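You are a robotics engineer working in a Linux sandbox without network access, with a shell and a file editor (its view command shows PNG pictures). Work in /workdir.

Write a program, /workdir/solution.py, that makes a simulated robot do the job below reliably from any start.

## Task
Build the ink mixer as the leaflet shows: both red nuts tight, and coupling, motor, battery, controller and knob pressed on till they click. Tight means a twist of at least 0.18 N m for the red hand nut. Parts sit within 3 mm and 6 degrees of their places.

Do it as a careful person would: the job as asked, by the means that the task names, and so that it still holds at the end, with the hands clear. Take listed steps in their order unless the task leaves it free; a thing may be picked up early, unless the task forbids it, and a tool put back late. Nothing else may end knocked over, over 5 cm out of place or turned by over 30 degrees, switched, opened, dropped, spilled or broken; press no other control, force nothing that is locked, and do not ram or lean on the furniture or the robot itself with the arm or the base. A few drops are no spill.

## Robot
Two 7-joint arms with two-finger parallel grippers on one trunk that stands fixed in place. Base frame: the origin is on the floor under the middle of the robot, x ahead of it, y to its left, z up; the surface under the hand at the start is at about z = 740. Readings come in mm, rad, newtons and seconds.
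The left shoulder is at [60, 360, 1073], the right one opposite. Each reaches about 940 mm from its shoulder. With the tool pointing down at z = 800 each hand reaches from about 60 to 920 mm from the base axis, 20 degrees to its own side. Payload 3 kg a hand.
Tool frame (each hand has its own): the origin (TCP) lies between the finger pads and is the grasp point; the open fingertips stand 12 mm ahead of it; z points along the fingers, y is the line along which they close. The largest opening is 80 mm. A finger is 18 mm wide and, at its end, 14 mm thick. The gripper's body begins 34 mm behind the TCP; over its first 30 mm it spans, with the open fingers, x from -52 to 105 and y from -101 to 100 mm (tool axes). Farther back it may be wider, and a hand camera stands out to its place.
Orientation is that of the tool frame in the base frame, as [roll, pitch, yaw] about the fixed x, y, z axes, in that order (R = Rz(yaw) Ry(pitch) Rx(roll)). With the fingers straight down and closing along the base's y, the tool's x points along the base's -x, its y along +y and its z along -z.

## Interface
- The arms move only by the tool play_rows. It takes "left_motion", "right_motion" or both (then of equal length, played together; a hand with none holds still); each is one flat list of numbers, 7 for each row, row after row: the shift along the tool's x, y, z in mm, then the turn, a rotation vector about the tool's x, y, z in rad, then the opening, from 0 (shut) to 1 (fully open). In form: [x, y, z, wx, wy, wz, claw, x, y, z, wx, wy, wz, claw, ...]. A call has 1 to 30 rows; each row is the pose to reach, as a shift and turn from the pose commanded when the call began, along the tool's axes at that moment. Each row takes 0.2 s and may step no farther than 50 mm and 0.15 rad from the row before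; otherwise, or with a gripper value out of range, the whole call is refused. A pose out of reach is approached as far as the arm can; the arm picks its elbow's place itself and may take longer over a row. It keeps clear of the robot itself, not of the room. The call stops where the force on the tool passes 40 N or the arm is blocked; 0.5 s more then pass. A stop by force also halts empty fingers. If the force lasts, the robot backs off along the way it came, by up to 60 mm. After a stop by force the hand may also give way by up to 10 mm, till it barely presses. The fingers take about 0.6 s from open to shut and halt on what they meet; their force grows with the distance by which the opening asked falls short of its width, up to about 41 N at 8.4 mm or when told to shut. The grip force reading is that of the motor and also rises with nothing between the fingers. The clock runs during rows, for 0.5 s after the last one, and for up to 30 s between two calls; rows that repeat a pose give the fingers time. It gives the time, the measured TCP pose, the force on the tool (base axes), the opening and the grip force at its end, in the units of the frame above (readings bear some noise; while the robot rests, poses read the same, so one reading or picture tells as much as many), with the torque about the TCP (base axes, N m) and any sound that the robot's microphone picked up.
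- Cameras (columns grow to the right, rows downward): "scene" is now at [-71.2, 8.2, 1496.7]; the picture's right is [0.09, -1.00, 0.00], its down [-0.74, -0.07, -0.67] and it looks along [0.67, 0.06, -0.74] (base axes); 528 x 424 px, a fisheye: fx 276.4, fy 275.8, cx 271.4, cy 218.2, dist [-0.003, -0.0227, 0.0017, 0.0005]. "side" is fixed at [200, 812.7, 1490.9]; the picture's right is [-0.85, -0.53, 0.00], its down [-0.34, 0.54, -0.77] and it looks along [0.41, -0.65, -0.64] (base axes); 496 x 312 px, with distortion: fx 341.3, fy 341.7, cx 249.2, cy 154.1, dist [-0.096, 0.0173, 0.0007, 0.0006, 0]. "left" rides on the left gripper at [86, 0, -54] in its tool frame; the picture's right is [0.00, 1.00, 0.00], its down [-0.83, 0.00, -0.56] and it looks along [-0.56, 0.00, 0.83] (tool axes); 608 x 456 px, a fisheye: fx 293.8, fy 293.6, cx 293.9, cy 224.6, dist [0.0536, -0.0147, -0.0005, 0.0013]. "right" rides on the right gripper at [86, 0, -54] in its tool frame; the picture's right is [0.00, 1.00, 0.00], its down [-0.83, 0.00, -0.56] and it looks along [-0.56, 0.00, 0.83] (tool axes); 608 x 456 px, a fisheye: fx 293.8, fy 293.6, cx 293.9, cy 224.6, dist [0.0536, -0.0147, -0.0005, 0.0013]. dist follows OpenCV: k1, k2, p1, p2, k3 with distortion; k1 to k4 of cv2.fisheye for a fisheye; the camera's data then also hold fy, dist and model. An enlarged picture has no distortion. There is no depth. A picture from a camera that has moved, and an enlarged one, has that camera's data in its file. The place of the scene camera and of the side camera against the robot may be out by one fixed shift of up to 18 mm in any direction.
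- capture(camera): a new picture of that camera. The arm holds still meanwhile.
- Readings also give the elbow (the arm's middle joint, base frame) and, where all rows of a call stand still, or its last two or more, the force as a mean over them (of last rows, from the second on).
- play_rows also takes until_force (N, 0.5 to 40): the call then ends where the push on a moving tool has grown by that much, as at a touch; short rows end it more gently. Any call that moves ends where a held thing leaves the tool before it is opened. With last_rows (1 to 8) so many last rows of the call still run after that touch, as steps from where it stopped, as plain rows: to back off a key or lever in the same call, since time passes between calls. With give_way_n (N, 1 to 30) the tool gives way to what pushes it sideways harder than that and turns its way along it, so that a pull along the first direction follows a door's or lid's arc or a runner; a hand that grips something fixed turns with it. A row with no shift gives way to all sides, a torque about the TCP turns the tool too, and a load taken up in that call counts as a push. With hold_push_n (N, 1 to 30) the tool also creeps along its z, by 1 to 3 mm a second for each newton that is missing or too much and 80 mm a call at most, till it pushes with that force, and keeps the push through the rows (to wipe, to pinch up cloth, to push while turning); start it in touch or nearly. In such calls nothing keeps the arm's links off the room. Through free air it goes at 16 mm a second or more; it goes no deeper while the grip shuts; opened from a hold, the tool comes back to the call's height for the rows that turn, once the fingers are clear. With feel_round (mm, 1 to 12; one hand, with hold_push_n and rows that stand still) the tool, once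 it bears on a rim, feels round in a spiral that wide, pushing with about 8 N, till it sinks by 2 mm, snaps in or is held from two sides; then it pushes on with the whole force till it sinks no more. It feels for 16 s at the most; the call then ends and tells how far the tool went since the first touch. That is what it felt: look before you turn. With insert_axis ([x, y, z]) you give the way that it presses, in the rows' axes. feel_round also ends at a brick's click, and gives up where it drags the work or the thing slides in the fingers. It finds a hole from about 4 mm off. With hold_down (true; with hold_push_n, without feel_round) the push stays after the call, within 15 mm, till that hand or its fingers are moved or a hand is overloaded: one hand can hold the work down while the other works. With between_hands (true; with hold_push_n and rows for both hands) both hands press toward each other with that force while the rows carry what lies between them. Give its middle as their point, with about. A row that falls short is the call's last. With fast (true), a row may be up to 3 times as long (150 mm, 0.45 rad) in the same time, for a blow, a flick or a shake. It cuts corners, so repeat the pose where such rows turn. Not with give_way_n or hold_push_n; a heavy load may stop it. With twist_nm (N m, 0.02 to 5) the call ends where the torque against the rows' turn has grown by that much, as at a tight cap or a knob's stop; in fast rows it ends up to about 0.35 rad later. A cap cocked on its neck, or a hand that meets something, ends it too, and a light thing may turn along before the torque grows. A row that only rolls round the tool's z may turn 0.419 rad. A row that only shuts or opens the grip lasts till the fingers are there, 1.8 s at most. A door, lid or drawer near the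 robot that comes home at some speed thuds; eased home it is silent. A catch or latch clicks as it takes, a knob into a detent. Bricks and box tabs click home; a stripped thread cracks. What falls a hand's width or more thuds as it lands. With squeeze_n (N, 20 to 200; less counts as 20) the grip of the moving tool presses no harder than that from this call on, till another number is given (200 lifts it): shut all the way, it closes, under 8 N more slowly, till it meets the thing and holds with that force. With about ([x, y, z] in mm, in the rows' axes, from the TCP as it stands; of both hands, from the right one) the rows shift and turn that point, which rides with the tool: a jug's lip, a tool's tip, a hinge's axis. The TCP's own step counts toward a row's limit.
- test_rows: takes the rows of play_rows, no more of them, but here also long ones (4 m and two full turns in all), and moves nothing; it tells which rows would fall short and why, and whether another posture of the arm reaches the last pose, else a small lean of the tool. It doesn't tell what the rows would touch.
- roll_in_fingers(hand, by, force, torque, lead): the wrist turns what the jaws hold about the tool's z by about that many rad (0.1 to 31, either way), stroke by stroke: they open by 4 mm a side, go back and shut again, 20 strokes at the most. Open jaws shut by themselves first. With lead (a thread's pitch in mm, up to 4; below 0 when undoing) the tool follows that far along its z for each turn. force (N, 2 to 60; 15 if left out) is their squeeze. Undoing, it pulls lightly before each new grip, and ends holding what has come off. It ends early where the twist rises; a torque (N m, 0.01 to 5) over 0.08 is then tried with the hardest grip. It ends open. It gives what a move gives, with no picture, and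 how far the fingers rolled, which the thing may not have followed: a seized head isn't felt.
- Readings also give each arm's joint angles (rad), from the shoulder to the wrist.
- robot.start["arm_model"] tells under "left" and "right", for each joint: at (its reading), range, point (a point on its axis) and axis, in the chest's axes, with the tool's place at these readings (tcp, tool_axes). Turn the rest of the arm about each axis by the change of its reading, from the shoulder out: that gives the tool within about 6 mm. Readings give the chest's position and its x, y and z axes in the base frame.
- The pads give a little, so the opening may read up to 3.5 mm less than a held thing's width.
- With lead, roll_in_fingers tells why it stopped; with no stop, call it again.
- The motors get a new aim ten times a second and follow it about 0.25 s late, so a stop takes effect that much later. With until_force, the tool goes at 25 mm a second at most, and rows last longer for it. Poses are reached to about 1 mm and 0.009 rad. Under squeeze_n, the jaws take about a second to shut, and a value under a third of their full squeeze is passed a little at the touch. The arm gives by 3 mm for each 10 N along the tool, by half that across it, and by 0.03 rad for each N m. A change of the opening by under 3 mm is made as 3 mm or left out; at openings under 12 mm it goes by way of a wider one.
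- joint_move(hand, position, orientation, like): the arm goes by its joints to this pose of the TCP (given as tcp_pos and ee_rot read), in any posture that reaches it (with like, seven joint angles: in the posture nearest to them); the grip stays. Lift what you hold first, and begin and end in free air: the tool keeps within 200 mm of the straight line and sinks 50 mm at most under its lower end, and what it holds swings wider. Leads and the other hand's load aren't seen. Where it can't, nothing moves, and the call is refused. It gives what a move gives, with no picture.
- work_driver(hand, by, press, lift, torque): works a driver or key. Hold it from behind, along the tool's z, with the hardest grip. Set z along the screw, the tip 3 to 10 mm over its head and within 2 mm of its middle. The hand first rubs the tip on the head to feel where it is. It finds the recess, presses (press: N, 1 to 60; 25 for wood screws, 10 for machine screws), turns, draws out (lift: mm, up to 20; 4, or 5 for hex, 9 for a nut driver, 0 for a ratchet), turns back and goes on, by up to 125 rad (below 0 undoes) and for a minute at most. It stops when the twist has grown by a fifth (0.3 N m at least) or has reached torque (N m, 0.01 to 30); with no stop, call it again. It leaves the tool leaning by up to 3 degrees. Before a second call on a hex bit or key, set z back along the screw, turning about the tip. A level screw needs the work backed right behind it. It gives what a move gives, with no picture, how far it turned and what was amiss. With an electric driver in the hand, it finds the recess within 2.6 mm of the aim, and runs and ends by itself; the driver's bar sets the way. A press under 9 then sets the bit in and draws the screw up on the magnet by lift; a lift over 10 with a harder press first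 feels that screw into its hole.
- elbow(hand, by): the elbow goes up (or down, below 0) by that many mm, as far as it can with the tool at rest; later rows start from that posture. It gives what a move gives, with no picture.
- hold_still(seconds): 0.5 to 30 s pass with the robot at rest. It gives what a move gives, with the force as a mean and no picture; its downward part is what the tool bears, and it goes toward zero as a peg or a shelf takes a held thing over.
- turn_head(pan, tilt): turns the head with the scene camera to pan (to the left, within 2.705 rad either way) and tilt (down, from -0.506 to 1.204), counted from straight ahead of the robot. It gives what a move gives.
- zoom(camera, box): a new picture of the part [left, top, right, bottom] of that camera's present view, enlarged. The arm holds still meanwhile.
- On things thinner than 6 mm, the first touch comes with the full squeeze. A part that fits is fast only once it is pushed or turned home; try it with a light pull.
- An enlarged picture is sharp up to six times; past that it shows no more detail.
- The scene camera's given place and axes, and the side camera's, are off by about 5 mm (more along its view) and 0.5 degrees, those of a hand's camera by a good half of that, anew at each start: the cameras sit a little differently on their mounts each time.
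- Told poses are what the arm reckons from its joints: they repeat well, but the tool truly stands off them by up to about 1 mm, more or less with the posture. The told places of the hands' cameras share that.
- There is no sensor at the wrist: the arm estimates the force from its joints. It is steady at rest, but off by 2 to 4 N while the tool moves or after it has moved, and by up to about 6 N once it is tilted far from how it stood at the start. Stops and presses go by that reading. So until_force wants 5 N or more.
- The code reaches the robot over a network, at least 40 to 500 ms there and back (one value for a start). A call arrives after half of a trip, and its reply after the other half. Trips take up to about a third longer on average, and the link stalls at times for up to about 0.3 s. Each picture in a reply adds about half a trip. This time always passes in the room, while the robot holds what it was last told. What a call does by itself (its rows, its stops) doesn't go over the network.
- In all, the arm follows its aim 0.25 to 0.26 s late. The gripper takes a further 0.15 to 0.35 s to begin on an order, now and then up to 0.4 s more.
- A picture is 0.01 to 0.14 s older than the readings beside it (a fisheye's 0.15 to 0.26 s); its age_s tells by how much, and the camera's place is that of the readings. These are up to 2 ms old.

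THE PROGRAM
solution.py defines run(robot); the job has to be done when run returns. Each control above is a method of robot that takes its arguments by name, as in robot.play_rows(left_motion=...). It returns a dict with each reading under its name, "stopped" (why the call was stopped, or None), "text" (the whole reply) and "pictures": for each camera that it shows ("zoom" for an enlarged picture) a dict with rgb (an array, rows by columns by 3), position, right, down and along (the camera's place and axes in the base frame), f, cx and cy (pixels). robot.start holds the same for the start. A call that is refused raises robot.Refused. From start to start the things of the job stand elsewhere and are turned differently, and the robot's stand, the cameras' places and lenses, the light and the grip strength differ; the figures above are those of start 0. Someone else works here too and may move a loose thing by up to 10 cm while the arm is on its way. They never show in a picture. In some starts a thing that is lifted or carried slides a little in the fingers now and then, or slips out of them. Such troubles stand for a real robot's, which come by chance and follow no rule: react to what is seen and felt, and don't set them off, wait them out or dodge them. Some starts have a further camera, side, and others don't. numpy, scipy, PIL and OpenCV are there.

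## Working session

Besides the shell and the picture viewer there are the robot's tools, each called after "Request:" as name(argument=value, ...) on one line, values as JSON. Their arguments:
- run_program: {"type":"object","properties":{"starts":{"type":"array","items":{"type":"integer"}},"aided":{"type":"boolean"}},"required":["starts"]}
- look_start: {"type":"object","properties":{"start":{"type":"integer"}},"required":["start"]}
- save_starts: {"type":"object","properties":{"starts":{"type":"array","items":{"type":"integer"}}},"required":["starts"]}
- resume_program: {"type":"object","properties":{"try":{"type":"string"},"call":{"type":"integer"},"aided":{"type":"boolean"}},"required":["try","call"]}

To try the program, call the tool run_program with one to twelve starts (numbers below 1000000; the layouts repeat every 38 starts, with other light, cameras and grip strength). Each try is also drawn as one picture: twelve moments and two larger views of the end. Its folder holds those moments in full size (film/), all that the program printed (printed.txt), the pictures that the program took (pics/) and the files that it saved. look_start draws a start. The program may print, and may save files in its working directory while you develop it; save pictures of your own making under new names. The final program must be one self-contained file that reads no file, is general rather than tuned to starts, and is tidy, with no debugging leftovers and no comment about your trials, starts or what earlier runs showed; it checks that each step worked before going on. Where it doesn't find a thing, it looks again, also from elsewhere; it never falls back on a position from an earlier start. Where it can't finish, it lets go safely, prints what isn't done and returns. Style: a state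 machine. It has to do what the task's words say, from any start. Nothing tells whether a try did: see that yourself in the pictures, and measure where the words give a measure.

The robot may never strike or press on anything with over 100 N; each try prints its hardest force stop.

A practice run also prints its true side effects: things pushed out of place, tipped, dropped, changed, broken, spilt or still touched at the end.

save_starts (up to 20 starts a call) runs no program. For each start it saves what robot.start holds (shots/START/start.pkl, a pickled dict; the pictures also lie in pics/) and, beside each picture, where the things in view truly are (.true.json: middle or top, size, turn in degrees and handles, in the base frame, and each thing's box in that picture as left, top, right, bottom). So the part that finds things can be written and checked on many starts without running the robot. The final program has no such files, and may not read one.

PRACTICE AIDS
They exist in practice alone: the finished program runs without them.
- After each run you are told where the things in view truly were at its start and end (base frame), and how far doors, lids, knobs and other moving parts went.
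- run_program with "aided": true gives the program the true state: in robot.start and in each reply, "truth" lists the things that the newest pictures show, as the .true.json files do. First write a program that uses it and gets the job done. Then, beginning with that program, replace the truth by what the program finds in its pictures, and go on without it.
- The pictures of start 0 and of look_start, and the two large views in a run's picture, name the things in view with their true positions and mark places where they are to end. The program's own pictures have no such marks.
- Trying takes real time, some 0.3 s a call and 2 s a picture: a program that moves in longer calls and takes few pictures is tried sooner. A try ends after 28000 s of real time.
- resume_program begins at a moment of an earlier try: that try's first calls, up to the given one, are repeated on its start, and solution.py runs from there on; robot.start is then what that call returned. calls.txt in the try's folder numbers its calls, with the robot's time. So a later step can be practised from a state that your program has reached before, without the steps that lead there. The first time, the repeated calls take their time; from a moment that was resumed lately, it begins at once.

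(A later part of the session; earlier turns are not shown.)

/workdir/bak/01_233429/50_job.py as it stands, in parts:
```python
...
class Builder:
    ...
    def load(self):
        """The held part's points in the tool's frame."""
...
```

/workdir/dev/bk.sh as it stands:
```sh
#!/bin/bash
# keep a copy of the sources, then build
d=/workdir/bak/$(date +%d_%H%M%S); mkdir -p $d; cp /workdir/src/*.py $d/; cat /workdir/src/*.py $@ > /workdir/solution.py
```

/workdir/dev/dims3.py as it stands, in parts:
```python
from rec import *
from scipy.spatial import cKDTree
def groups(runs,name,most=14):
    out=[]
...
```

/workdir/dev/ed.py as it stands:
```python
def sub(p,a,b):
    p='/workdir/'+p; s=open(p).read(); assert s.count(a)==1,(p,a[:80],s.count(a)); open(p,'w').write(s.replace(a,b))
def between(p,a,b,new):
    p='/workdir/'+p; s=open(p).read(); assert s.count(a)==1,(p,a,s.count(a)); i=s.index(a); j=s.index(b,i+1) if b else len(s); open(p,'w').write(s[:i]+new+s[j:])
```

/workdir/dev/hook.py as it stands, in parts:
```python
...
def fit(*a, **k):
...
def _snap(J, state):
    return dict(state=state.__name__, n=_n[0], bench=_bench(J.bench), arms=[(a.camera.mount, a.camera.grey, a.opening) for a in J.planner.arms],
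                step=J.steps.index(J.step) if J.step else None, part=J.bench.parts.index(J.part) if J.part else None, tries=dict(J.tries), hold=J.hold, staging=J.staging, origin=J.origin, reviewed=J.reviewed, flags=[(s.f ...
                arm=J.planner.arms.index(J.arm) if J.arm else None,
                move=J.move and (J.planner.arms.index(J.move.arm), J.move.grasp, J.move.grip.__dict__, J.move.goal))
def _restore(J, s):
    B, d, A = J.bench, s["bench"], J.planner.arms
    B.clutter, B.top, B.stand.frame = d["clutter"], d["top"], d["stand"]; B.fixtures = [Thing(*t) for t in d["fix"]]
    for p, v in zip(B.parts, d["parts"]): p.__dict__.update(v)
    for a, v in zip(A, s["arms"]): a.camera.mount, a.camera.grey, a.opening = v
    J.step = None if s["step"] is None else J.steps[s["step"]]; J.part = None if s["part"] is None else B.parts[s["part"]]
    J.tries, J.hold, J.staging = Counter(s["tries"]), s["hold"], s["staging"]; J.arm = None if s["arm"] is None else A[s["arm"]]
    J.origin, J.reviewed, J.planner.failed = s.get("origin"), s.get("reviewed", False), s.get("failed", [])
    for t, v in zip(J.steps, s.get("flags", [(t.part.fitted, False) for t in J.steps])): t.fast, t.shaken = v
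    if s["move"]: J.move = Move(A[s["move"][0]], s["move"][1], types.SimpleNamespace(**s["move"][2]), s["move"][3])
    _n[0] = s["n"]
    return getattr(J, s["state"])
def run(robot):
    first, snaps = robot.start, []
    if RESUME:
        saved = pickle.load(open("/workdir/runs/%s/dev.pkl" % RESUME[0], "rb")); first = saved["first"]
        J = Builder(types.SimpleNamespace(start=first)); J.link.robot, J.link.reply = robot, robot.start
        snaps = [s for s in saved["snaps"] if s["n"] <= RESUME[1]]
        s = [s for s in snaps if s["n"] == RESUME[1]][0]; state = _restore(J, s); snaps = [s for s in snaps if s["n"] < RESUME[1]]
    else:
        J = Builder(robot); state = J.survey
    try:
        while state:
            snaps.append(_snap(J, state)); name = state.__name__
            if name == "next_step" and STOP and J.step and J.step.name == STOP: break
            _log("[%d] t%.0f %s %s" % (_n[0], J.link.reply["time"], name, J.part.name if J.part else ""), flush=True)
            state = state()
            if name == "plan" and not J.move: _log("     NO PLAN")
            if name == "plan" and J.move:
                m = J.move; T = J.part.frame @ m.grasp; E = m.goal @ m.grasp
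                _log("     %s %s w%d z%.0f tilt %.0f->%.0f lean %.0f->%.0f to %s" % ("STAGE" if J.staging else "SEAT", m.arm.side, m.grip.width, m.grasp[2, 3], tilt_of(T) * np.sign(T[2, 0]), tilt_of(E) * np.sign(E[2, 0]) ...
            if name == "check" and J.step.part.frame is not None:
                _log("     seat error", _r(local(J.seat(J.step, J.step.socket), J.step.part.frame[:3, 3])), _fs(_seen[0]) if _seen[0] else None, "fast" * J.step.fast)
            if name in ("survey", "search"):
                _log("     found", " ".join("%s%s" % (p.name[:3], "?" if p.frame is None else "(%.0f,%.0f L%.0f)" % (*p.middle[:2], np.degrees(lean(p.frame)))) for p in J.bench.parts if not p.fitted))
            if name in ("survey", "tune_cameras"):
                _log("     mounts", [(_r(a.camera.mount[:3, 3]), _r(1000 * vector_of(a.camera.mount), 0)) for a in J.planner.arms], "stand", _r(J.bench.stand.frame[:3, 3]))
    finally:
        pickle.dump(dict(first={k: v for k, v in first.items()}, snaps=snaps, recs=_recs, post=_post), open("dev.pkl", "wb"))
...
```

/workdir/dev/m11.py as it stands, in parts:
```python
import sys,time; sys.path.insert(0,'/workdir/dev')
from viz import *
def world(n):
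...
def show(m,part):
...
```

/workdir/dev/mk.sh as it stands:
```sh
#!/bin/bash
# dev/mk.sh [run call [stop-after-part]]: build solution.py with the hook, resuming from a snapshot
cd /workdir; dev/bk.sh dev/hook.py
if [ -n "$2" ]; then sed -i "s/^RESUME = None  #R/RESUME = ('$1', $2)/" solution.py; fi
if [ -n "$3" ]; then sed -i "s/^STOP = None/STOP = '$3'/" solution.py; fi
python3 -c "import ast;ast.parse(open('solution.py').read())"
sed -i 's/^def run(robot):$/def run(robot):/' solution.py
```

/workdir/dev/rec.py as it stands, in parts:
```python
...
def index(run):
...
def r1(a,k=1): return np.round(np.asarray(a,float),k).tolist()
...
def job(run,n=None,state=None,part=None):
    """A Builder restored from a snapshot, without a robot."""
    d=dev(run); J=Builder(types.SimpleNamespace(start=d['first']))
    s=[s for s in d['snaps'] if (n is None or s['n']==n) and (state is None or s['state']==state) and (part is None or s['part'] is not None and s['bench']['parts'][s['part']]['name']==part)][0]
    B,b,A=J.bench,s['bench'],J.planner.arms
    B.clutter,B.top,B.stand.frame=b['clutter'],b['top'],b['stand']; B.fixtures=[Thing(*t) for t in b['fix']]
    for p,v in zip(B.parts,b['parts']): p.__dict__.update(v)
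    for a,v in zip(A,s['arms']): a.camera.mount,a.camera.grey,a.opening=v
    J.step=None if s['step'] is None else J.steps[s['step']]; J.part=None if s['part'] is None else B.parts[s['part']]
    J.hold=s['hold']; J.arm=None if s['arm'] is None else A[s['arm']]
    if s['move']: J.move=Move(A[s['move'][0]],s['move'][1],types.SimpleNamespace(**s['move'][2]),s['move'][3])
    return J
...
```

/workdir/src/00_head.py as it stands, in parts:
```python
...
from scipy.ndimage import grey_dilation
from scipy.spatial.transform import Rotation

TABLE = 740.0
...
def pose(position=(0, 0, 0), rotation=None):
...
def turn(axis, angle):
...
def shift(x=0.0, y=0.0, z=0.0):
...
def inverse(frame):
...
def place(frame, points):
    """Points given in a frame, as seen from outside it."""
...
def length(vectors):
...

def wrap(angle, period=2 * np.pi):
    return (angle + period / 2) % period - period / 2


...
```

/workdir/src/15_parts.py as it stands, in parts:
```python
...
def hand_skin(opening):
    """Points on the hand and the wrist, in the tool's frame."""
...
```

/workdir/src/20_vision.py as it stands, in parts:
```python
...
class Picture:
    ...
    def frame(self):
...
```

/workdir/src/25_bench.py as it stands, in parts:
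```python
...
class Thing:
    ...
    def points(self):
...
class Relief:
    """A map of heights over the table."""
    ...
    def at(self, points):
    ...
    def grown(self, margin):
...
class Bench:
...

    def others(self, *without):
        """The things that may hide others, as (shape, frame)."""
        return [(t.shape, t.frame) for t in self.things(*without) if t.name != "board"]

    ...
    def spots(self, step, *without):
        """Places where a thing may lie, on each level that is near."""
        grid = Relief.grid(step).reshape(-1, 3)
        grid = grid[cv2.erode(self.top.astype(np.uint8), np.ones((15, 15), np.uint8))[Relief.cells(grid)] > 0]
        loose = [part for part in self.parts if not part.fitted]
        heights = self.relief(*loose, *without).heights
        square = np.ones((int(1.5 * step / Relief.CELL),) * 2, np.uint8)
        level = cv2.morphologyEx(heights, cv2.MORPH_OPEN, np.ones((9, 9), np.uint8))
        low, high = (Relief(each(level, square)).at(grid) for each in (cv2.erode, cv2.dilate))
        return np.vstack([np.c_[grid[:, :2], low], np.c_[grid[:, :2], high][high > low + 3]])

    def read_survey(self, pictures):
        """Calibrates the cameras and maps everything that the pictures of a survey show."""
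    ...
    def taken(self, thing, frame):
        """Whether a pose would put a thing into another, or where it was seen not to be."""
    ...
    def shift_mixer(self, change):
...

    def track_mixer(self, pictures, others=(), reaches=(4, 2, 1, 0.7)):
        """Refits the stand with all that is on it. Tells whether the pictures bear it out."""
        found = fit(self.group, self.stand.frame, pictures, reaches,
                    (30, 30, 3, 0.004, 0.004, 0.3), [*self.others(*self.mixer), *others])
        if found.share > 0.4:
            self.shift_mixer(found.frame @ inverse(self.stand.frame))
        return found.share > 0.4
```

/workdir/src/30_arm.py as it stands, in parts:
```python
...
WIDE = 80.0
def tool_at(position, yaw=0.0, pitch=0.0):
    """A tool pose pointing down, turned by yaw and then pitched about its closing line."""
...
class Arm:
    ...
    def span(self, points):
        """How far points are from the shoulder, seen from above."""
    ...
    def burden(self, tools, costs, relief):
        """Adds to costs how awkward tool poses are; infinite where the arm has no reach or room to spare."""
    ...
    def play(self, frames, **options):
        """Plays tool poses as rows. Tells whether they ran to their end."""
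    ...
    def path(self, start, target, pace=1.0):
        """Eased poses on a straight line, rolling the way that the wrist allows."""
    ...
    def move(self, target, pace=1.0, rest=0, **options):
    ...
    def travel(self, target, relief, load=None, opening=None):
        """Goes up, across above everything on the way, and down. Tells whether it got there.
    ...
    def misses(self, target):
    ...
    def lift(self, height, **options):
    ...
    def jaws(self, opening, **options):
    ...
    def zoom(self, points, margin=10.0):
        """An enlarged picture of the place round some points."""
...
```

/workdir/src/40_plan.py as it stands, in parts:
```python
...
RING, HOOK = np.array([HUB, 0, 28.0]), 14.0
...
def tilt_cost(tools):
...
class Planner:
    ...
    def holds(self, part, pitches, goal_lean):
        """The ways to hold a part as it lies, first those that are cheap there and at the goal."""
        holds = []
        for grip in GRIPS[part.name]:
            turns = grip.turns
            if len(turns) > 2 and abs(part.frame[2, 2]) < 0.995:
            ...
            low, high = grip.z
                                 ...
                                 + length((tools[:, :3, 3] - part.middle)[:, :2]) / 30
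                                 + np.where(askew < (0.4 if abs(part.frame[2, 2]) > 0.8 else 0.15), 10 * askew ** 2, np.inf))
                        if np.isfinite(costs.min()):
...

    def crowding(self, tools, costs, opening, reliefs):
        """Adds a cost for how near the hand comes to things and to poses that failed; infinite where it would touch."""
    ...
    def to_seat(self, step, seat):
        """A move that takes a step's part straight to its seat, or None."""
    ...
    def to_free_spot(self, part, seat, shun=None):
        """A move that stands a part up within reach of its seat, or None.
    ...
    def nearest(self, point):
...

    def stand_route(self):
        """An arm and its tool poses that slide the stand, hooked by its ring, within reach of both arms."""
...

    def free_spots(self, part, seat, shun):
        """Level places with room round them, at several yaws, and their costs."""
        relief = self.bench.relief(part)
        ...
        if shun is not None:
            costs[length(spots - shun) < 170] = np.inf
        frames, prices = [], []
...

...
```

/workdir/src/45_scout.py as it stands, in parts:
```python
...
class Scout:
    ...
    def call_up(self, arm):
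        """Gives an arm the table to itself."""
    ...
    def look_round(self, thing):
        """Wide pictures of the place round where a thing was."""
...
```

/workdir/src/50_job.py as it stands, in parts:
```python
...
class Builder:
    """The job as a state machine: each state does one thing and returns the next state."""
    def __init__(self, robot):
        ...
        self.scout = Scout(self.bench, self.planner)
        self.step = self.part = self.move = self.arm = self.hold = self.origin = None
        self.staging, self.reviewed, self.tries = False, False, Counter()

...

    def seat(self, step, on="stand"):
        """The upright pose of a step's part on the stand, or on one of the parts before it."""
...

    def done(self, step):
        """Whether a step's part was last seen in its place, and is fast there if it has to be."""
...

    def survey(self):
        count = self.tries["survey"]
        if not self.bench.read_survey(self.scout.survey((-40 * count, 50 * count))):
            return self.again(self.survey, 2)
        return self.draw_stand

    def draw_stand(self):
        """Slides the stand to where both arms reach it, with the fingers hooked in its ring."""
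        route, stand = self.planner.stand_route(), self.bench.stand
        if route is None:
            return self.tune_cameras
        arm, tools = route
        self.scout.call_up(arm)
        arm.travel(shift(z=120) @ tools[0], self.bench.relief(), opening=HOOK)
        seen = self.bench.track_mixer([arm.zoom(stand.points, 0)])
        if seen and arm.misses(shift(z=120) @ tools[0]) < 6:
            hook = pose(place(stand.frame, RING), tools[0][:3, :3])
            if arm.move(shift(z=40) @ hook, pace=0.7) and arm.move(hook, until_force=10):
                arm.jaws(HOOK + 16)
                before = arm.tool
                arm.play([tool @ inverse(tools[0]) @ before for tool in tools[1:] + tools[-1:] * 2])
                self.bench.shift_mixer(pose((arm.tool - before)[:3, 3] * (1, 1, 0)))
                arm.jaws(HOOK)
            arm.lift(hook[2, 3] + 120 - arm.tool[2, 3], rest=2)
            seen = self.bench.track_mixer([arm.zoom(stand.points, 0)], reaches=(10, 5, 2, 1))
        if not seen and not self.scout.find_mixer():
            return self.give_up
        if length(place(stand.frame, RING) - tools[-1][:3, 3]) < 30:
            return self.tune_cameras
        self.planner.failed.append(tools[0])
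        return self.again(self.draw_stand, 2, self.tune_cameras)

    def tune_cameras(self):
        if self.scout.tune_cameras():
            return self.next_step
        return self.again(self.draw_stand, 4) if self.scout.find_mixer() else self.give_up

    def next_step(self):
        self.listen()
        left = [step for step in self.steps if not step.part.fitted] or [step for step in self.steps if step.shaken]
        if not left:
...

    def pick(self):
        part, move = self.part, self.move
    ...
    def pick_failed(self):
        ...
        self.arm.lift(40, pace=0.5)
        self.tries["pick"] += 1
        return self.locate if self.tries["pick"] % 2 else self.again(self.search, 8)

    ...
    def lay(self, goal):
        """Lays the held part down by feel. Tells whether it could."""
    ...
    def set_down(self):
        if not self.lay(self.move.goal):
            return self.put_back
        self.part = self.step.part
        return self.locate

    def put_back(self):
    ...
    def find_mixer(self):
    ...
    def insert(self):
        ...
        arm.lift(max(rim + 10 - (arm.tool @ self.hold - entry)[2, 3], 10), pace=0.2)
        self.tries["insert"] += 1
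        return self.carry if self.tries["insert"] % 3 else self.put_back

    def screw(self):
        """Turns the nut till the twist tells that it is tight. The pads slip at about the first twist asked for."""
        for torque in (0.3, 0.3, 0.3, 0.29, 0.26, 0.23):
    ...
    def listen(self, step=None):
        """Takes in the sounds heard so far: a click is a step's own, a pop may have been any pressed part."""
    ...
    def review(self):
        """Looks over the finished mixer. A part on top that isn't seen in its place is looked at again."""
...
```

```bash
cd /workdir && cat > /tmp/e.py <<'EOF'
import sys; sys.path.insert(0,'/workdir/dev')
from ed import *
sub('src/00_head.py','from scipy.spatial.transform','from scipy.spatial import cKDTree\nfrom scipy.spatial.transform')
sub('src/00_head.py','def wrap(','''def gaps(points, others):
    """How far each point is from the nearest of some others, seen from above."""
    return cKDTree(others[:, :2]).query(points[:, :2])[0]


def wrap(''')
P='src/40_plan.py'
sub(P,'np.where(askew < (0.4 if abs(part.frame[2, 2]) > 0.8 else 0.15), 10 * askew ** 2, np.inf))','np.where(askew < 0.4, 10 * askew ** 2, np.inf))')
between(P,'    def stand_route(self):','    def free_spots','''    def hook(self):
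        """An arm and its tool pose, if there is one, with the fingers in the stand's ring."""
        ring, relief = place(self.bench.stand.frame, RING), self.bench.relief()
        tools = np.array([tool_at(ring, yaw, pitch) for yaw in np.radians(range(0, 360, 5)) for pitch in np.radians(range(-15, 16, 5))])
        costs = self.crowding(tools, tilt_cost(tools), HOOK, [Relief(relief.grown(margin).heights - 10) for margin in (2, 8, 13)])
        arm = self.nearest(ring)
        costs = arm.burden(tools, costs, relief)
        return arm, tools[costs.argmin()] if np.isfinite(costs.min()) else None

    def stand_route(self, tool, *without):
        """The shifts, step by step, that slide the hooked stand within reach of both arms, and how bad its place then is."""
        stand = self.bench.stand
        relief = self.bench.relief(stand, *without)
        offsets = np.moveaxis(np.mgrid[-340:41:10, -250:251:10, :1][..., 0], 0, -1).astype(float)
        bare = (relief.heights < TABLE + 2) & self.bench.top
        room = Relief(Relief.CELL * cv2.distanceTransform(bare.astype(np.uint8), cv2.DIST_L2, 3))
        room = room.at(offsets[:, :, None] + stand.points[stand.shape.points[:, 2] < 1]).min(-1)
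        steps = np.where(length(offsets) < 1, 0, np.inf).astype(np.float32)
        hand = relief.grown(10).room(np.array([pose(each) @ tool for each in offsets.reshape(-1, 3)]), hand_skin(WIDE))
        free = (room >= min(14, room[steps == 0][0] - 1)) & (hand.reshape(room.shape) > 5) | (steps == 0)
        for _ in range(45):
            steps = np.where(free, np.minimum(steps, cv2.erode(steps, np.ones((3, 3), np.uint8)) + 1), np.inf).astype(np.float32)
        ends = stand.middle + offsets
        spans = np.array([arm.span(ends) for arm in self.arms])
        costs = (steps / 15 + np.maximum(530 - ends[..., 0], 0) / 25
                 + np.maximum(spans - 680, 0).sum(0) / 25 + np.maximum(spans.min(0) - 640, 0) / 5)
        for part in self.bench.loose(*without):
            costs += np.maximum(190 - length((ends - part.middle)[..., :2]), 0) ** 2 / 1500
        route = [np.unravel_index(costs.argmin(), costs.shape)]
        while steps[route[-1]]:
            before = (steps == steps[route[-1]] - 1) & (length(offsets - offsets[route[-1]]) < 15)
            route.append(np.unravel_index(np.where(before, length(offsets), np.inf).argmin(), costs.shape))
        return np.array([offsets[cell] for cell in route[::-1]]), costs.min()

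    def lane(self, tool):
        """The points that the stand would pass over if no loose part lay in its way, and what that would gain."""
        shifts, cost = self.stand_route(tool, *self.bench.loose())
        return (self.bench.stand.points[::4] + shifts[:, None]).reshape(-1, 3), self.stand_route(tool)[1] - cost

''')
sub(P,'costs[length(spots - shun) < 170] = np.inf','costs[gaps(spots, shun) < 100 + reach] = np.inf')
sub(P,'''        """Level places with room round them, at several yaws, and their costs."""''','''        """Level places with room round them and away from the points to shun, at several yaws, and their costs."""''')
B='src/25_bench.py'
sub(B,'''    def others(self''','''    def loose(self, *without):
        return [part for part in self.parts if part.frame is not None and not part.fitted and part not in without]

    def others(self''')
sub(B,'''        loose = [part for part in self.parts if not part.fitted]
        heights = self.relief(*loose, *without).heights''','''        heights = self.relief(*self.loose(), *without).heights''')
between(B,'    def track_mixer',None,'''    def track_mixer(self, pictures, others=(), reaches=(4, 2, 1, 0.7), turns=(0,)):
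        """Refits the stand, which may have turned, with all that is on it. Tells whether the pictures bear it out."""
        found = max((fit(self.group, self.stand.frame @ turn("z", angle), pictures, reaches, (30, 30, 3, 0.004, 0.004, 0.3),
                         [*self.others(*self.mixer), *others]) for angle in turns), key=lambda each: each.share)
        if found.share > 0.47:
            self.shift_mixer(found.frame @ inverse(self.stand.frame))
        return found.share > 0.47
''')
J='src/50_job.py'
between(J,'        self.step = self.part = self.move','    def seat(','''        self.step = self.move = self.arm = self.hold = self.origin = self.shun = None
        self.staging = self.drawn = self.reviewed = False
        self.tries = Counter()

    def run(self):
        state = self.survey
        while state:
            state = state()

    @property
    def part(self):
        return self.step.part

    def count(self, what):
        """Counts one more try at something for this step."""
        self.tries[self.step, what] += 1
        return self.tries[self.step, what]

    def again(self, state, limit, otherwise=None):
        """A state once more, as long as this step has tries left for it."""
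        return state if self.count(state.__name__) <= limit else otherwise or self.give_up

''')
between(J,'    def survey(self):','    def pick(self):','''    def survey(self):
        count = self.tries[None, "survey"]
        if not self.bench.read_survey(self.scout.survey((-40 * count, 50 * count))):
            return self.again(self.survey, 2)
        return self.next_step

    def next_step(self):
        self.listen()
        self.step = self.shun = None
        if not self.drawn:
            return self.clear_lane
        left = [step for step in self.steps if not step.part.fitted] or [step for step in self.steps if step.shaken]
        if not left:
            return self.finish if self.reviewed else self.review
        self.step = left[0]
        return self.press_home if self.part.fitted else self.locate

    def in_the_way(self, points, margin):
        """The other steps whose loose parts lie near some points and may yet be moved, the nearest first."""
        near = {step: gaps(step.part.points, points).min() for step in self.steps
                if step.part in self.bench.loose() and step is not self.step and self.tries[step, "clear"] < 2}
        return sorted((step for step in near if near[step] < margin), key=near.get)

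    def clear(self, step, points):
        """Turns to a step's part, to lay it down away from some points."""
        self.step, self.shun = step, points
        self.count("clear")
        return self.locate

    def clear_lane(self):
        """Takes away the parts that keep the stand from being drawn near, where that pays."""
        tool = self.planner.hook()[1]
        if tool is not None:
            lane, gain = self.planner.lane(tool)
            steps = self.in_the_way(lane, 25)
            if steps and gain > 2 * len(steps):
                return self.clear(steps[0], lane)
        return self.draw_stand

    def draw_stand(self):
        """Slides the stand to where both arms reach it, with the fingers hooked in its ring."""
        (arm, tool), stand = self.planner.hook(), self.bench.stand
        shifts = () if tool is None else self.planner.stand_route(tool)[0]
        if len(shifts) < 4:
            return self.tune_cameras
        self.scout.call_up(arm)
        arm.travel(shift(z=120) @ tool, self.bench.relief(), opening=HOOK)
        seen = self.bench.track_mixer([arm.zoom(stand.points, 0)])
        if seen and arm.misses(shift(z=120) @ tool) < 6:
            hook = pose(place(stand.frame, RING), tool[:3, :3])
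            if arm.move(shift(z=40) @ hook, pace=0.7) and arm.move(hook, until_force=10):
                arm.jaws(HOOK + 8)
                arm.jaws(HOOK + 15)
                before = arm.tool
                arm.play([pose(each) @ before for each in [*shifts[1:], shifts[-1], shifts[-1]]])
                self.bench.shift_mixer(pose((arm.tool - before)[:3, 3] * (1, 1, 0)))
                arm.jaws(HOOK)
            arm.lift(hook[2, 3] + 120 - arm.tool[2, 3], rest=2)
            seen = self.bench.track_mixer([arm.zoom(stand.points, 10)], reaches=(8, 4, 2, 1), turns=np.linspace(-0.3, 0.3, 7))
        if not seen and not self.scout.find_mixer():
            return self.give_up
        if length(place(stand.frame, RING) - tool[:3, 3] - shifts[-1]) < 30:
            return self.tune_cameras
        self.planner.failed.append(tool)
        return self.again(self.draw_stand, 2, self.tune_cameras)

    def tune_cameras(self):
        self.drawn = self.scout.tune_cameras()
        if self.drawn:
            return self.next_step
        return self.again(self.draw_stand, 4) if self.scout.find_mixer() else self.give_up

    # -------------------------------------------------------------- fetching a part

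    def locate(self):
        if self.part.frame is None or not self.scout.locate(self.part):
            return self.again(self.search, 8)
        self.part.fitted = self.done(self.step)
        return self.next_step if self.part.fitted else self.again(self.plan, 14)

    def search(self):
        """Looks round the part's last place, and if that is no help, over the whole table."""
        part, count = self.part, self.tries[self.step, "search"]
        if part.frame is None or count % 3 == 0:
            pictures = self.scout.survey((-25 * (count % 4), 40 * (count % 3 - 1)))
        else:
            pictures = self.scout.look_round(part)
        if count == 5:
            part.not_at = []
        self.bench.review(part, pictures)
        return self.next_step

    def plan(self):
        """Finds a way to the part's seat, or else to a spot from where there will be one."""
        seat = self.seat(self.step, self.step.socket)
        self.move = self.planner.to_seat(self.step, seat) if self.shun is None else None
        self.staging = self.move is None
        if self.staging:
            self.move = self.planner.to_free_spot(self.part, seat, self.shun)
        if self.move:
            return self.pick
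        return self.again(self.make_room, 4) if self.shun is None else self.next_step

    def make_room(self):
        """Turns to a loose neighbour of a part that can't be taken."""
        steps = self.in_the_way(self.part.points, 90)
        return self.clear(steps[0], self.part.points) if steps else self.again(self.search, 8)

''')
sub(J,'''        self.tries["pick"] += 1
        return self.locate if self.tries["pick"] % 2 else self.again(self.search, 8)''','''        return self.locate if self.count("pick") % 2 else self.again(self.search, 8)''')
sub(J,'''        if not self.lay(self.move.goal):
            return self.put_back
        self.part = self.step.part
        return self.locate
''','''        return self.next_step if self.lay(self.move.goal) else self.put_back
''')
sub(J,'''        self.tries["insert"] += 1
        return self.carry if self.tries["insert"] % 3 else self.put_back''','''        return self.carry if self.count("insert") % 3 else self.put_back''')
sub(J,'''"""Turns the nut till the twist tells that it is tight. The pads slip at about the first twist asked for."""''','''"""Turns the nut till the twist tells that it is tight, asking for a little less where the pads slip."""''')
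H='dev/hook.py'
sub(H,'''part=J.bench.parts.index(J.part) if J.part else None, tries=dict(J.tries),''','''part=J.steps.index(J.step) if J.step else None, tries={(J.steps.index(s) if s else None, k): v for (s, k), v in J.tries.items()}, shun=J.shun, drawn=J.drawn,''')
sub(H,'''; J.part = None if s["part"] is None else B.parts[s["part"]]''','''; J.shun, J.drawn = s.get("shun"), s.get("drawn", s["step"] is not None)''')
sub(H,'''Counter(s["tries"]),''','''Counter({(None if k[0] is None else J.steps[k[0]], k[1]): v for k, v in s["tries"].items() if isinstance(k, tuple)}),''')
sub(H,'''J.part.name if J.part else ""''','''J.part.name if J.step else ""''')
sub(H,'''if name == "plan" and not J.move''','''if name == "plan" and not J.move''')
sub('dev/rec.py','''; J.part=None if s['part'] is None else B.parts[s['part']]''','''; J.shun=s.get('shun'); J.planner.failed=s.get('failed',[])''')
EOF
python3 /tmp/e.py && cat > /tmp/t.py <<'EOF'
import sys,time; sys.path.insert(0,'/workdir/dev')
from rec import *
from m11 import show, world
for r in ('022_start2','022_start3'):
    J=job(r,state='plan',part='battery'); t=time.time(); s=J.plan(); print(r,s.__name__,show(J.move,J.part),time.time()-t)
def lane(J,name):
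    t=time.time(); arm,tool=J.planner.hook()
    if tool is None: print(name,'no hook'); return
    sh,c=J.planner.stand_route(tool); sh2,c2=J.planner.stand_route(tool,*J.bench.loose()); l,g=J.planner.lane(tool)
    m=J.bench.stand.middle
    print(name,r1(m[:2],0),'->',r1((m+sh[-1])[:2],0),'%.1f'%c,'free',r1((m+sh2[-1])[:2],0),'%.1f'%c2,[s.name for s in J.in_the_way(l,25)],J.clear_lane().__name__,end=' ')
    if J.step: s=J.plan(); print(J.part.name,s.__name__,show(J.move,J.part),end='')
    print(' %.1fs'%(time.time()-t))
for r in ('022_start1','022_start2','022_start3','022_start6'):
    lane(job(r,state='draw_stand'),r)
for n in (13,14,16,17,22,23,24,26,28,33,36,37):
    B,arms,steps=world(n); J=Builder(types.SimpleNamespace(start=pickle.load(open(f'/workdir/shots/{n}/start.pkl','rb'))))
    J.bench.clutter,J.bench.top,J.bench.stand.frame,J.bench.fixtures=B.clutter,B.top,B.stand.frame,B.fixtures
    for a,b in zip(J.bench.parts,B.parts): a.frame=b.frame
    lane(J,n)
EOF
python3 /tmp/t.py
```

```text
022_start2 pick r w50 z23 tilt -24->57 lean 90->15 at [ 520. -345.] 1.0138108730316162
022_start3 pick r w50 z17 tilt -29->51 lean 93->15 at [455.  -7.] 0.8753085136413574
022_start1 [726.0, 158.0] -> [706.0, 148.0] 14.5 free [526.0, 138.0] 1.6 ['motor', 'nut'] locate motor pick l w48 z54 tilt 29->-48 lean 89->12 at [424. -82.] 1.8s
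022_start2 [731.0, 96.0] -> [561.0, 96.0] 1.1 free [561.0, 96.0] 1.1 [] draw_stand  1.0s
022_start3 [631.0, 218.0] -> [531.0, 218.0] 3.5 free [531.0, 218.0] 3.3 ['controller'] draw_stand  1.0s
022_start6 [743.0, -19.0] -> [593.0, -9.0] 1.1 free [603.0, -39.0] 0.9 [] draw_stand  1.0s
13 [649.0, 89.0] -> [529.0, 129.0] 1.9 free [579.0, 79.0] 0.5 ['nut'] draw_stand  1.0s
14 [710.0, 78.0] -> [590.0, 58.0] 0.8 free [590.0, 58.0] 0.8 [] draw_stand  1.1s
16 [721.0, 8.0] -> [611.0, 38.0] 0.7 free [611.0, 38.0] 0.7 [] draw_stand  1.1s
17 [682.0, 60.0] -> [602.0, 50.0] 0.6 free [602.0, 30.0] 0.5 [] draw_stand  1.0s
22 [804.0, 130.0] -> [534.0, 120.0] 1.8 free [544.0, 110.0] 1.7 [] draw_stand  1.0s
23 [741.0, 165.0] -> [531.0, 155.0] 2.1 free [531.0, 155.0] 2.1 [] draw_stand  1.0s
24 [644.0, 64.0] -> [604.0, 34.0] 0.3 free [604.0, 24.0] 0.3 [] draw_stand  1.0s
26 [797.0, 180.0] -> [717.0, 180.0] 16.1 free [527.0, 140.0] 2.1 ['nut'] locate nut pick l w28 z14 tilt 42->-29 lean 90->19 at [518. 632.] 1.7s
28 [775.0, 221.0] -> [525.0, 241.0] 5.9 free [525.0, 211.0] 4.1 ['nut'] draw_stand  1.0s
33 [714.0, 178.0] -> [534.0, 158.0] 2.1 free [514.0, 148.0] 2.0 ['motor'] draw_stand  1.2s
36 [684.0, 157.0] -> [634.0, 137.0] 3.8 free [534.0, 137.0] 1.3 ['nut'] locate nut pick l w28 z18 tilt 4->0 lean 4->0 at [ 380. -190.] 1.6s
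37 [709.0, 12.0] -> [619.0, 32.0] 3.6 free [609.0, 32.0] 0.7 ['nut', 'controller', 'motor'] draw_stand  1.0s
```

```bash
cd /workdir && dev/mk.sh
```

```text
(no output)
```

Request:
run_program(starts=[39,40,64,52])

```text
start 39: the program ran to its end; ended at 1591 s after 518 calls; force stops 2, the hardest at 40 N; side effects: none; picture: runs/023_start39/film.png
truly, at the start (base frame, mm): mixer stand middle [726.0, 158.0, 801.0], turned 92.0 degrees; mixing beaker middle [830.0, 550.0, 783.0], turned -90.0 degrees; stirring paddle middle [732.0, 521.0, 806.0], turned -47.0 degrees; splash lid middle [730.0, 349.0, 756.0], turned 26.0 degrees; spacer tube middle [737.0, 440.0, 792.0], turned -176.0 degrees; spacer tube middle [731.0, 599.0, 792.0], turned 96.0 degrees; mixer bridge middle [798.0, -76.0, 756.0], turned 86.0 degrees; shaft bush middle [657.0, 576.0, 756.0], turned -52.0 degrees; red hand nut middle [569.0, 71.0, 749.0], turned -83.0 degrees; red hand nut middle [562.0, -140.0, 757.0], turned 149.0 degrees; drive coupling middle [485.0, 422.0, 749.0], turned 134.0 degrees; mixer motor middle [577.0, 281.0, 764.0], turned -10.0 degrees; battery pack middle [681.0, -280.0, 763.0], turned 2.0 degrees; speed controller middle [674.0, -36.0, 763.0], turned -74.0 degrees; speed knob middle [665.0, -189.0, 757.0], turned -147.0 degrees; mixer parts board middle [729.0, -132.0, 744.0], turned -90.0 degrees
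truly, at the end (base frame, mm): mixer stand middle [534.0, 159.0, 801.0], turned 77.0 degrees; mixing beaker middle [532.0, 150.0, 789.0], turned -103.0 degrees; stirring paddle middle [532.0, 149.0, 816.0], turned -43.0 degrees; splash lid middle [531.0, 150.0, 826.0], turned 43.0 degrees; spacer tube middle [551.0, 233.0, 798.0], turned -174.0 degrees; spacer tube middle [517.0, 86.0, 798.0], turned 99.0 degrees; mixer bridge middle [534.0, 160.0, 850.0], turned 77.0 degrees; shaft bush middle [532.0, 149.0, 852.0], turned -50.0 degrees; red hand nut middle [517.0, 86.0, 861.0], turned -117.0 degrees; red hand nut middle [550.0, 232.0, 861.0], turned 121.0 degrees; drive coupling middle [532.0, 149.0, 872.0], turned 153.0 degrees; mixer motor middle [531.0, 150.0, 894.0], turned 32.0 degrees; battery pack middle [477.0, 163.0, 872.0], turned 77.0 degrees; speed controller middle [586.0, 138.0, 868.0], turned 77.0 degrees; speed knob middle [586.0, 138.0, 883.0], turned -143.0 degrees; yellow t-shirt middle [475.0, -533.0, 772.0], its own corners (two of the hem, then the upper outer ends) [[470.0, -454.0, 741.0], [479.0, -526.0, 741.0], [376.0, -582.0, 741.0], [551.0, -478.0, 741.0]], the middle of its top edge [452.0, -617.0, 745.0], 21% lying open

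start 40: the program ran to its end; ended at 1732 s after 598 calls; force stops 0; side effects: none; picture: runs/023_start40/film.png
truly, at the start (base frame, mm): mixer stand middle [731.0, 95.0, 801.0], turned 166.0 degrees; mixing beaker middle [822.0, 521.0, 783.0], turned 83.0 degrees; stirring paddle middle [809.0, 425.0, 806.0], turned 31.0 degrees; splash lid middle [710.0, 369.0, 756.0], turned 26.0 degrees; spacer tube middle [753.0, 533.0, 792.0], turned -70.0 degrees; spacer tube middle [631.0, 488.0, 792.0], turned -49.0 degrees; mixer bridge middle [805.0, -150.0, 756.0], turned -90.0 degrees; shaft bush middle [651.0, 579.0, 748.0], turned 100.0 degrees; red hand nut middle [598.0, -91.0, 757.0], turned 85.0 degrees; red hand nut middle [592.0, -374.0, 749.0], turned -21.0 degrees; drive coupling middle [494.0, 434.0, 749.0], turned 60.0 degrees; mixer motor middle [516.0, 293.0, 763.0], turned -97.0 degrees; battery pack middle [714.0, -332.0, 761.0], turned -90.0 degrees; speed controller middle [693.0, -176.0, 763.0], turned 90.0 degrees; speed knob middle [621.0, -151.0, 757.0], turned -73.0 degrees; mixer parts board middle [730.0, 415.0, 752.0], turned -90.0 degrees
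truly, at the end (base frame, mm): mixer stand middle [566.0, 96.0, 801.0], turned 178.0 degrees; mixing beaker middle [577.0, 96.0, 789.0], turned 49.0 degrees; stirring paddle middle [577.0, 96.0, 816.0], turned 28.0 degrees; splash lid middle [577.0, 96.0, 826.0], turned 9.0 degrees; spacer tube middle [491.0, 99.0, 798.0], turned -74.0 degrees; spacer tube middle [642.0, 94.0, 798.0], turned -51.0 degrees; mixer bridge middle [566.0, 96.0, 850.0], turned 178.0 degrees; shaft bush middle [577.0, 96.0, 852.0], turned 73.0 degrees; red hand nut middle [491.0, 99.0, 861.0], turned 40.0 degrees; red hand nut middle [641.0, 94.0, 861.0], turned -75.0 degrees; drive coupling middle [577.0, 96.0, 872.0], turned 58.0 degrees; mixer motor middle [576.0, 96.0, 894.0], turned -136.0 degrees; battery pack middle [574.0, 40.0, 872.0], turned -3.0 degrees; speed controller middle [578.0, 152.0, 868.0], turned -2.0 degrees; speed knob middle [578.0, 152.0, 883.0], turned -75.0 degrees; yellow t-shirt middle [474.0, -583.0, 772.0], its own corners (two of the hem, then the upper outer ends) [[470.0, -504.0, 741.0], [478.0, -576.0, 741.0], [376.0, -632.0, 741.0], [551.0, -528.0, 741.0]], the middle of its top edge [452.0, -667.0, 745.0], 21% lying open

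start 64: the program ran to its end; ended at 1698 s after 591 calls; force stops 0; side effects: none; picture: runs/023_start64/film.png
truly, at the start (base frame, mm): mixer stand middle [797.0, 180.0, 801.0], turned -82.0 degrees; mixing beaker middle [854.0, 527.0, 783.0], turned 84.0 degrees; stirring paddle middle [880.0, 445.0, 806.0], turned -90.0 degrees; splash lid middle [807.0, 399.0, 756.0], turned 81.0 degrees; spacer tube middle [710.0, 663.0, 752.0], turned -178.0 degrees; spacer tube middle [740.0, 461.0, 792.0], turned -87.0 degrees; mixer bridge middle [842.0, -56.0, 756.0], turned -77.0 degrees; shaft bush middle [792.0, 613.0, 756.0], turned 129.0 degrees; red hand nut middle [626.0, 49.0, 754.0], turned 2.0 degrees; red hand nut middle [495.0, -186.0, 749.0], turned 126.0 degrees; drive coupling middle [564.0, 509.0, 749.0], turned -72.0 degrees; mixer motor middle [642.0, 414.0, 772.0], turned 145.0 degrees; battery pack middle [778.0, -271.0, 763.0], turned 32.0 degrees; speed controller middle [708.0, -31.0, 763.0], turned -84.0 degrees; speed knob middle [558.0, -78.0, 749.0], turned -47.0 degrees; mixer parts board middle [780.0, -125.0, 744.0], turned -90.0 degrees
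truly, at the end (base frame, mm): mixer stand middle [529.0, 143.0, 801.0], turned -76.0 degrees; mixing beaker middle [527.0, 153.0, 789.0], turned 67.0 degrees; stirring paddle middle [526.0, 152.0, 816.0], turned -91.0 degrees; splash lid middle [527.0, 153.0, 826.0], turned 80.0 degrees; spacer tube middle [547.0, 70.0, 798.0], turned -46.0 degrees; spacer tube middle [511.0, 216.0, 798.0], turned -88.0 degrees; mixer bridge middle [529.0, 143.0, 850.0], turned -76.0 degrees; shaft bush middle [527.0, 152.0, 852.0], turned 114.0 degrees; red hand nut middle [547.0, 70.0, 861.0], turned -34.0 degrees; red hand nut middle [511.0, 216.0, 861.0], turned -80.0 degrees; drive coupling middle [526.0, 152.0, 872.0], turned -120.0 degrees; mixer motor middle [527.0, 153.0, 894.0], turned 14.0 degrees; battery pack middle [581.0, 166.0, 872.0], turned -76.0 degrees; speed controller middle [473.0, 139.0, 868.0], turned 104.0 degrees; speed knob middle [473.0, 139.0, 883.0], turned -48.0 degrees; yellow t-shirt middle [525.0, -533.0, 772.0], its own corners (two of the hem, then the upper outer ends) [[520.0, -454.0, 741.0], [529.0, -526.0, 741.0], [426.0, -582.0, 741.0], [601.0, -478.0, 741.0]], the middle of its top edge [502.0, -617.0, 745.0], 21% lying open

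start 52: the program ran to its end; ended at 2643 s after 794 calls; force stops 1, the hardest at 40 N; side effects: none; picture: runs/023_start52/film.png
truly, at the start (base frame, mm): mixer stand middle [710.0, 79.0, 801.0], turned -94.0 degrees; mixing beaker middle [863.0, 424.0, 783.0], turned 0.0 degrees; stirring paddle middle [778.0, 634.0, 757.0], turned -3.0 degrees; splash lid middle [909.0, 347.0, 756.0], turned -1.0 degrees; spacer tube middle [765.0, 408.0, 792.0], turned 168.0 degrees; spacer tube middle [750.0, 360.0, 792.0], turned 118.0 degrees; mixer bridge middle [849.0, -207.0, 756.0], turned -92.0 degrees; shaft bush middle [670.0, 455.0, 756.0], turned -90.0 degrees; red hand nut middle [649.0, -147.0, 757.0], turned -118.0 degrees; red hand nut middle [620.0, -329.0, 757.0], turned -109.0 degrees; drive coupling middle [662.0, 538.0, 752.0], turned 173.0 degrees; mixer motor middle [708.0, 291.0, 772.0], turned -134.0 degrees; battery pack middle [774.0, -342.0, 763.0], turned 18.0 degrees; speed controller middle [716.0, -107.0, 763.0], turned 13.0 degrees; speed knob middle [673.0, -281.0, 757.0], turned 81.0 degrees
truly, at the end (base frame, mm): mixer stand middle [607.0, 70.0, 801.0], turned -98.0 degrees; mixing beaker middle [608.0, 80.0, 789.0], turned -54.0 degrees; stirring paddle middle [608.0, 80.0, 816.0], turned 70.0 degrees; splash lid middle [608.0, 81.0, 826.0], turned -9.0 degrees; spacer tube middle [596.0, -4.0, 798.0], turned 158.0 degrees; spacer tube middle [617.0, 144.0, 798.0], turned 109.0 degrees; mixer bridge middle [606.0, 70.0, 850.0], turned -98.0 degrees; shaft bush middle [609.0, 80.0, 852.0], turned -83.0 degrees; red hand nut middle [617.0, 145.0, 861.0], turned -115.0 degrees; red hand nut middle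 [596.0, -4.0, 861.0], turned -132.0 degrees; drive coupling middle [608.0, 80.0, 872.0], turned -53.0 degrees; mixer motor middle [608.0, 80.0, 894.0], turned -112.0 degrees; battery pack middle [663.0, 72.0, 872.0], turned 82.0 degrees; speed controller middle [553.0, 88.0, 868.0], turned -98.0 degrees; speed knob middle [553.0, 88.0, 883.0], turned 68.0 degrees; yellow t-shirt middle [524.0, -633.0, 772.0], its own corners (two of the hem, then the upper outer ends) [[520.0, -554.0, 741.0], [528.0, -626.0, 741.0], [426.0, -682.0, 741.0], [601.0, -578.0, 741.0]], the middle of its top edge [502.0, -717.0, 745.0], 21% lying open
```

```bash
cd /workdir; python3 dev/sum.py 023; grep -h "passed its limit" runs/023_*/log.txt | cut -c1-110
```

```text
023_start39 t1582 CLEAR_LANE@27 moto@27 S CLEAR_LANE@48 nut@48 SEARCH@54 CLEAR_LANE@63 S CLEAR_LANE@79 DRAW_STAND@79 DRAW_STAND@90 beak@118 padd@148 lid@170 spac@195 f brid@240 bush@263 nut@290 f coup@347 moto@369 batt@397 S cont@448 knob@479 FINISH@516 
023_start40 t1723 CLEAR_LANE@27 DRAW_STAND@27 beak@58 SEARCH@67 padd@107 lid@129 spac@154 brid@198 bush@223 SLIP heard:thud short295 PUT_BACK@236 DROPPED@236 SEARCH@236 SLIP PUT_BACK@256 DROPPED@256 SEARCH@256 SEARCH@267 nut@318 f coup@371 moto@397 S SLIP heard:thud short246 PUT_BACK@432 DROPPED@432 SEARCH@432 S batt@484 S SLIP short16 PUT_BACK@500 DROPPED@500 SEARCH@500 f cont@535 knob@563 f FINISH@596 
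023_start52 t2633 CLEAR_LANE@27 DRAW_STAND@27 trackFalse DRAW_STAND@66 beak@85 padd@116 S lid@155 spac@179 brid@222 bush@246 nut@269 f trackFalse BAD@321 SEARCH@330 SEARCH@338 SEARCH@364 SEARCH@391 SEARCH@420 BAD@481 UNSCREW@490 f BAD@511 SEARCH@519 coup@534 S moto@577 S batt@621 S slid5/201 f REFUSED short343 trackFalse BAD@691 f cont@726 f knob@755 f FINISH@792 
023_start64 t1693 CLEAR_LANE@27 nut@27 S slid5/8 CLEAR_LANE@50 DRAW_STAND@50 beak@79 padd@110 lid@132 spac@158 S brid@223 NOPLAN MAKE_ROOM@230 cont@230 S brid@251 S f bush@292 nut@316 coup@373 S S moto@434 S batt@476 S f cont@522 knob@554 f FINISH@590 
     #87 l  at [628.4, 148.4, 774.1] F[0.0, -2.0, 2.0] w28.7 row 12 (left hand): the force on the tool passed 
     #96 l  at [627.8, 147.8, 768.1] F[-2.0, 1.0, 1.0] w25.5 row 1 (left hand): the force on the tool passed i
     #36 l  at [604.8, 82.0, 768.0] F[-2.0, -2.0, -1.0] w26.6 row 13 (left hand): the force on the tool passed
```

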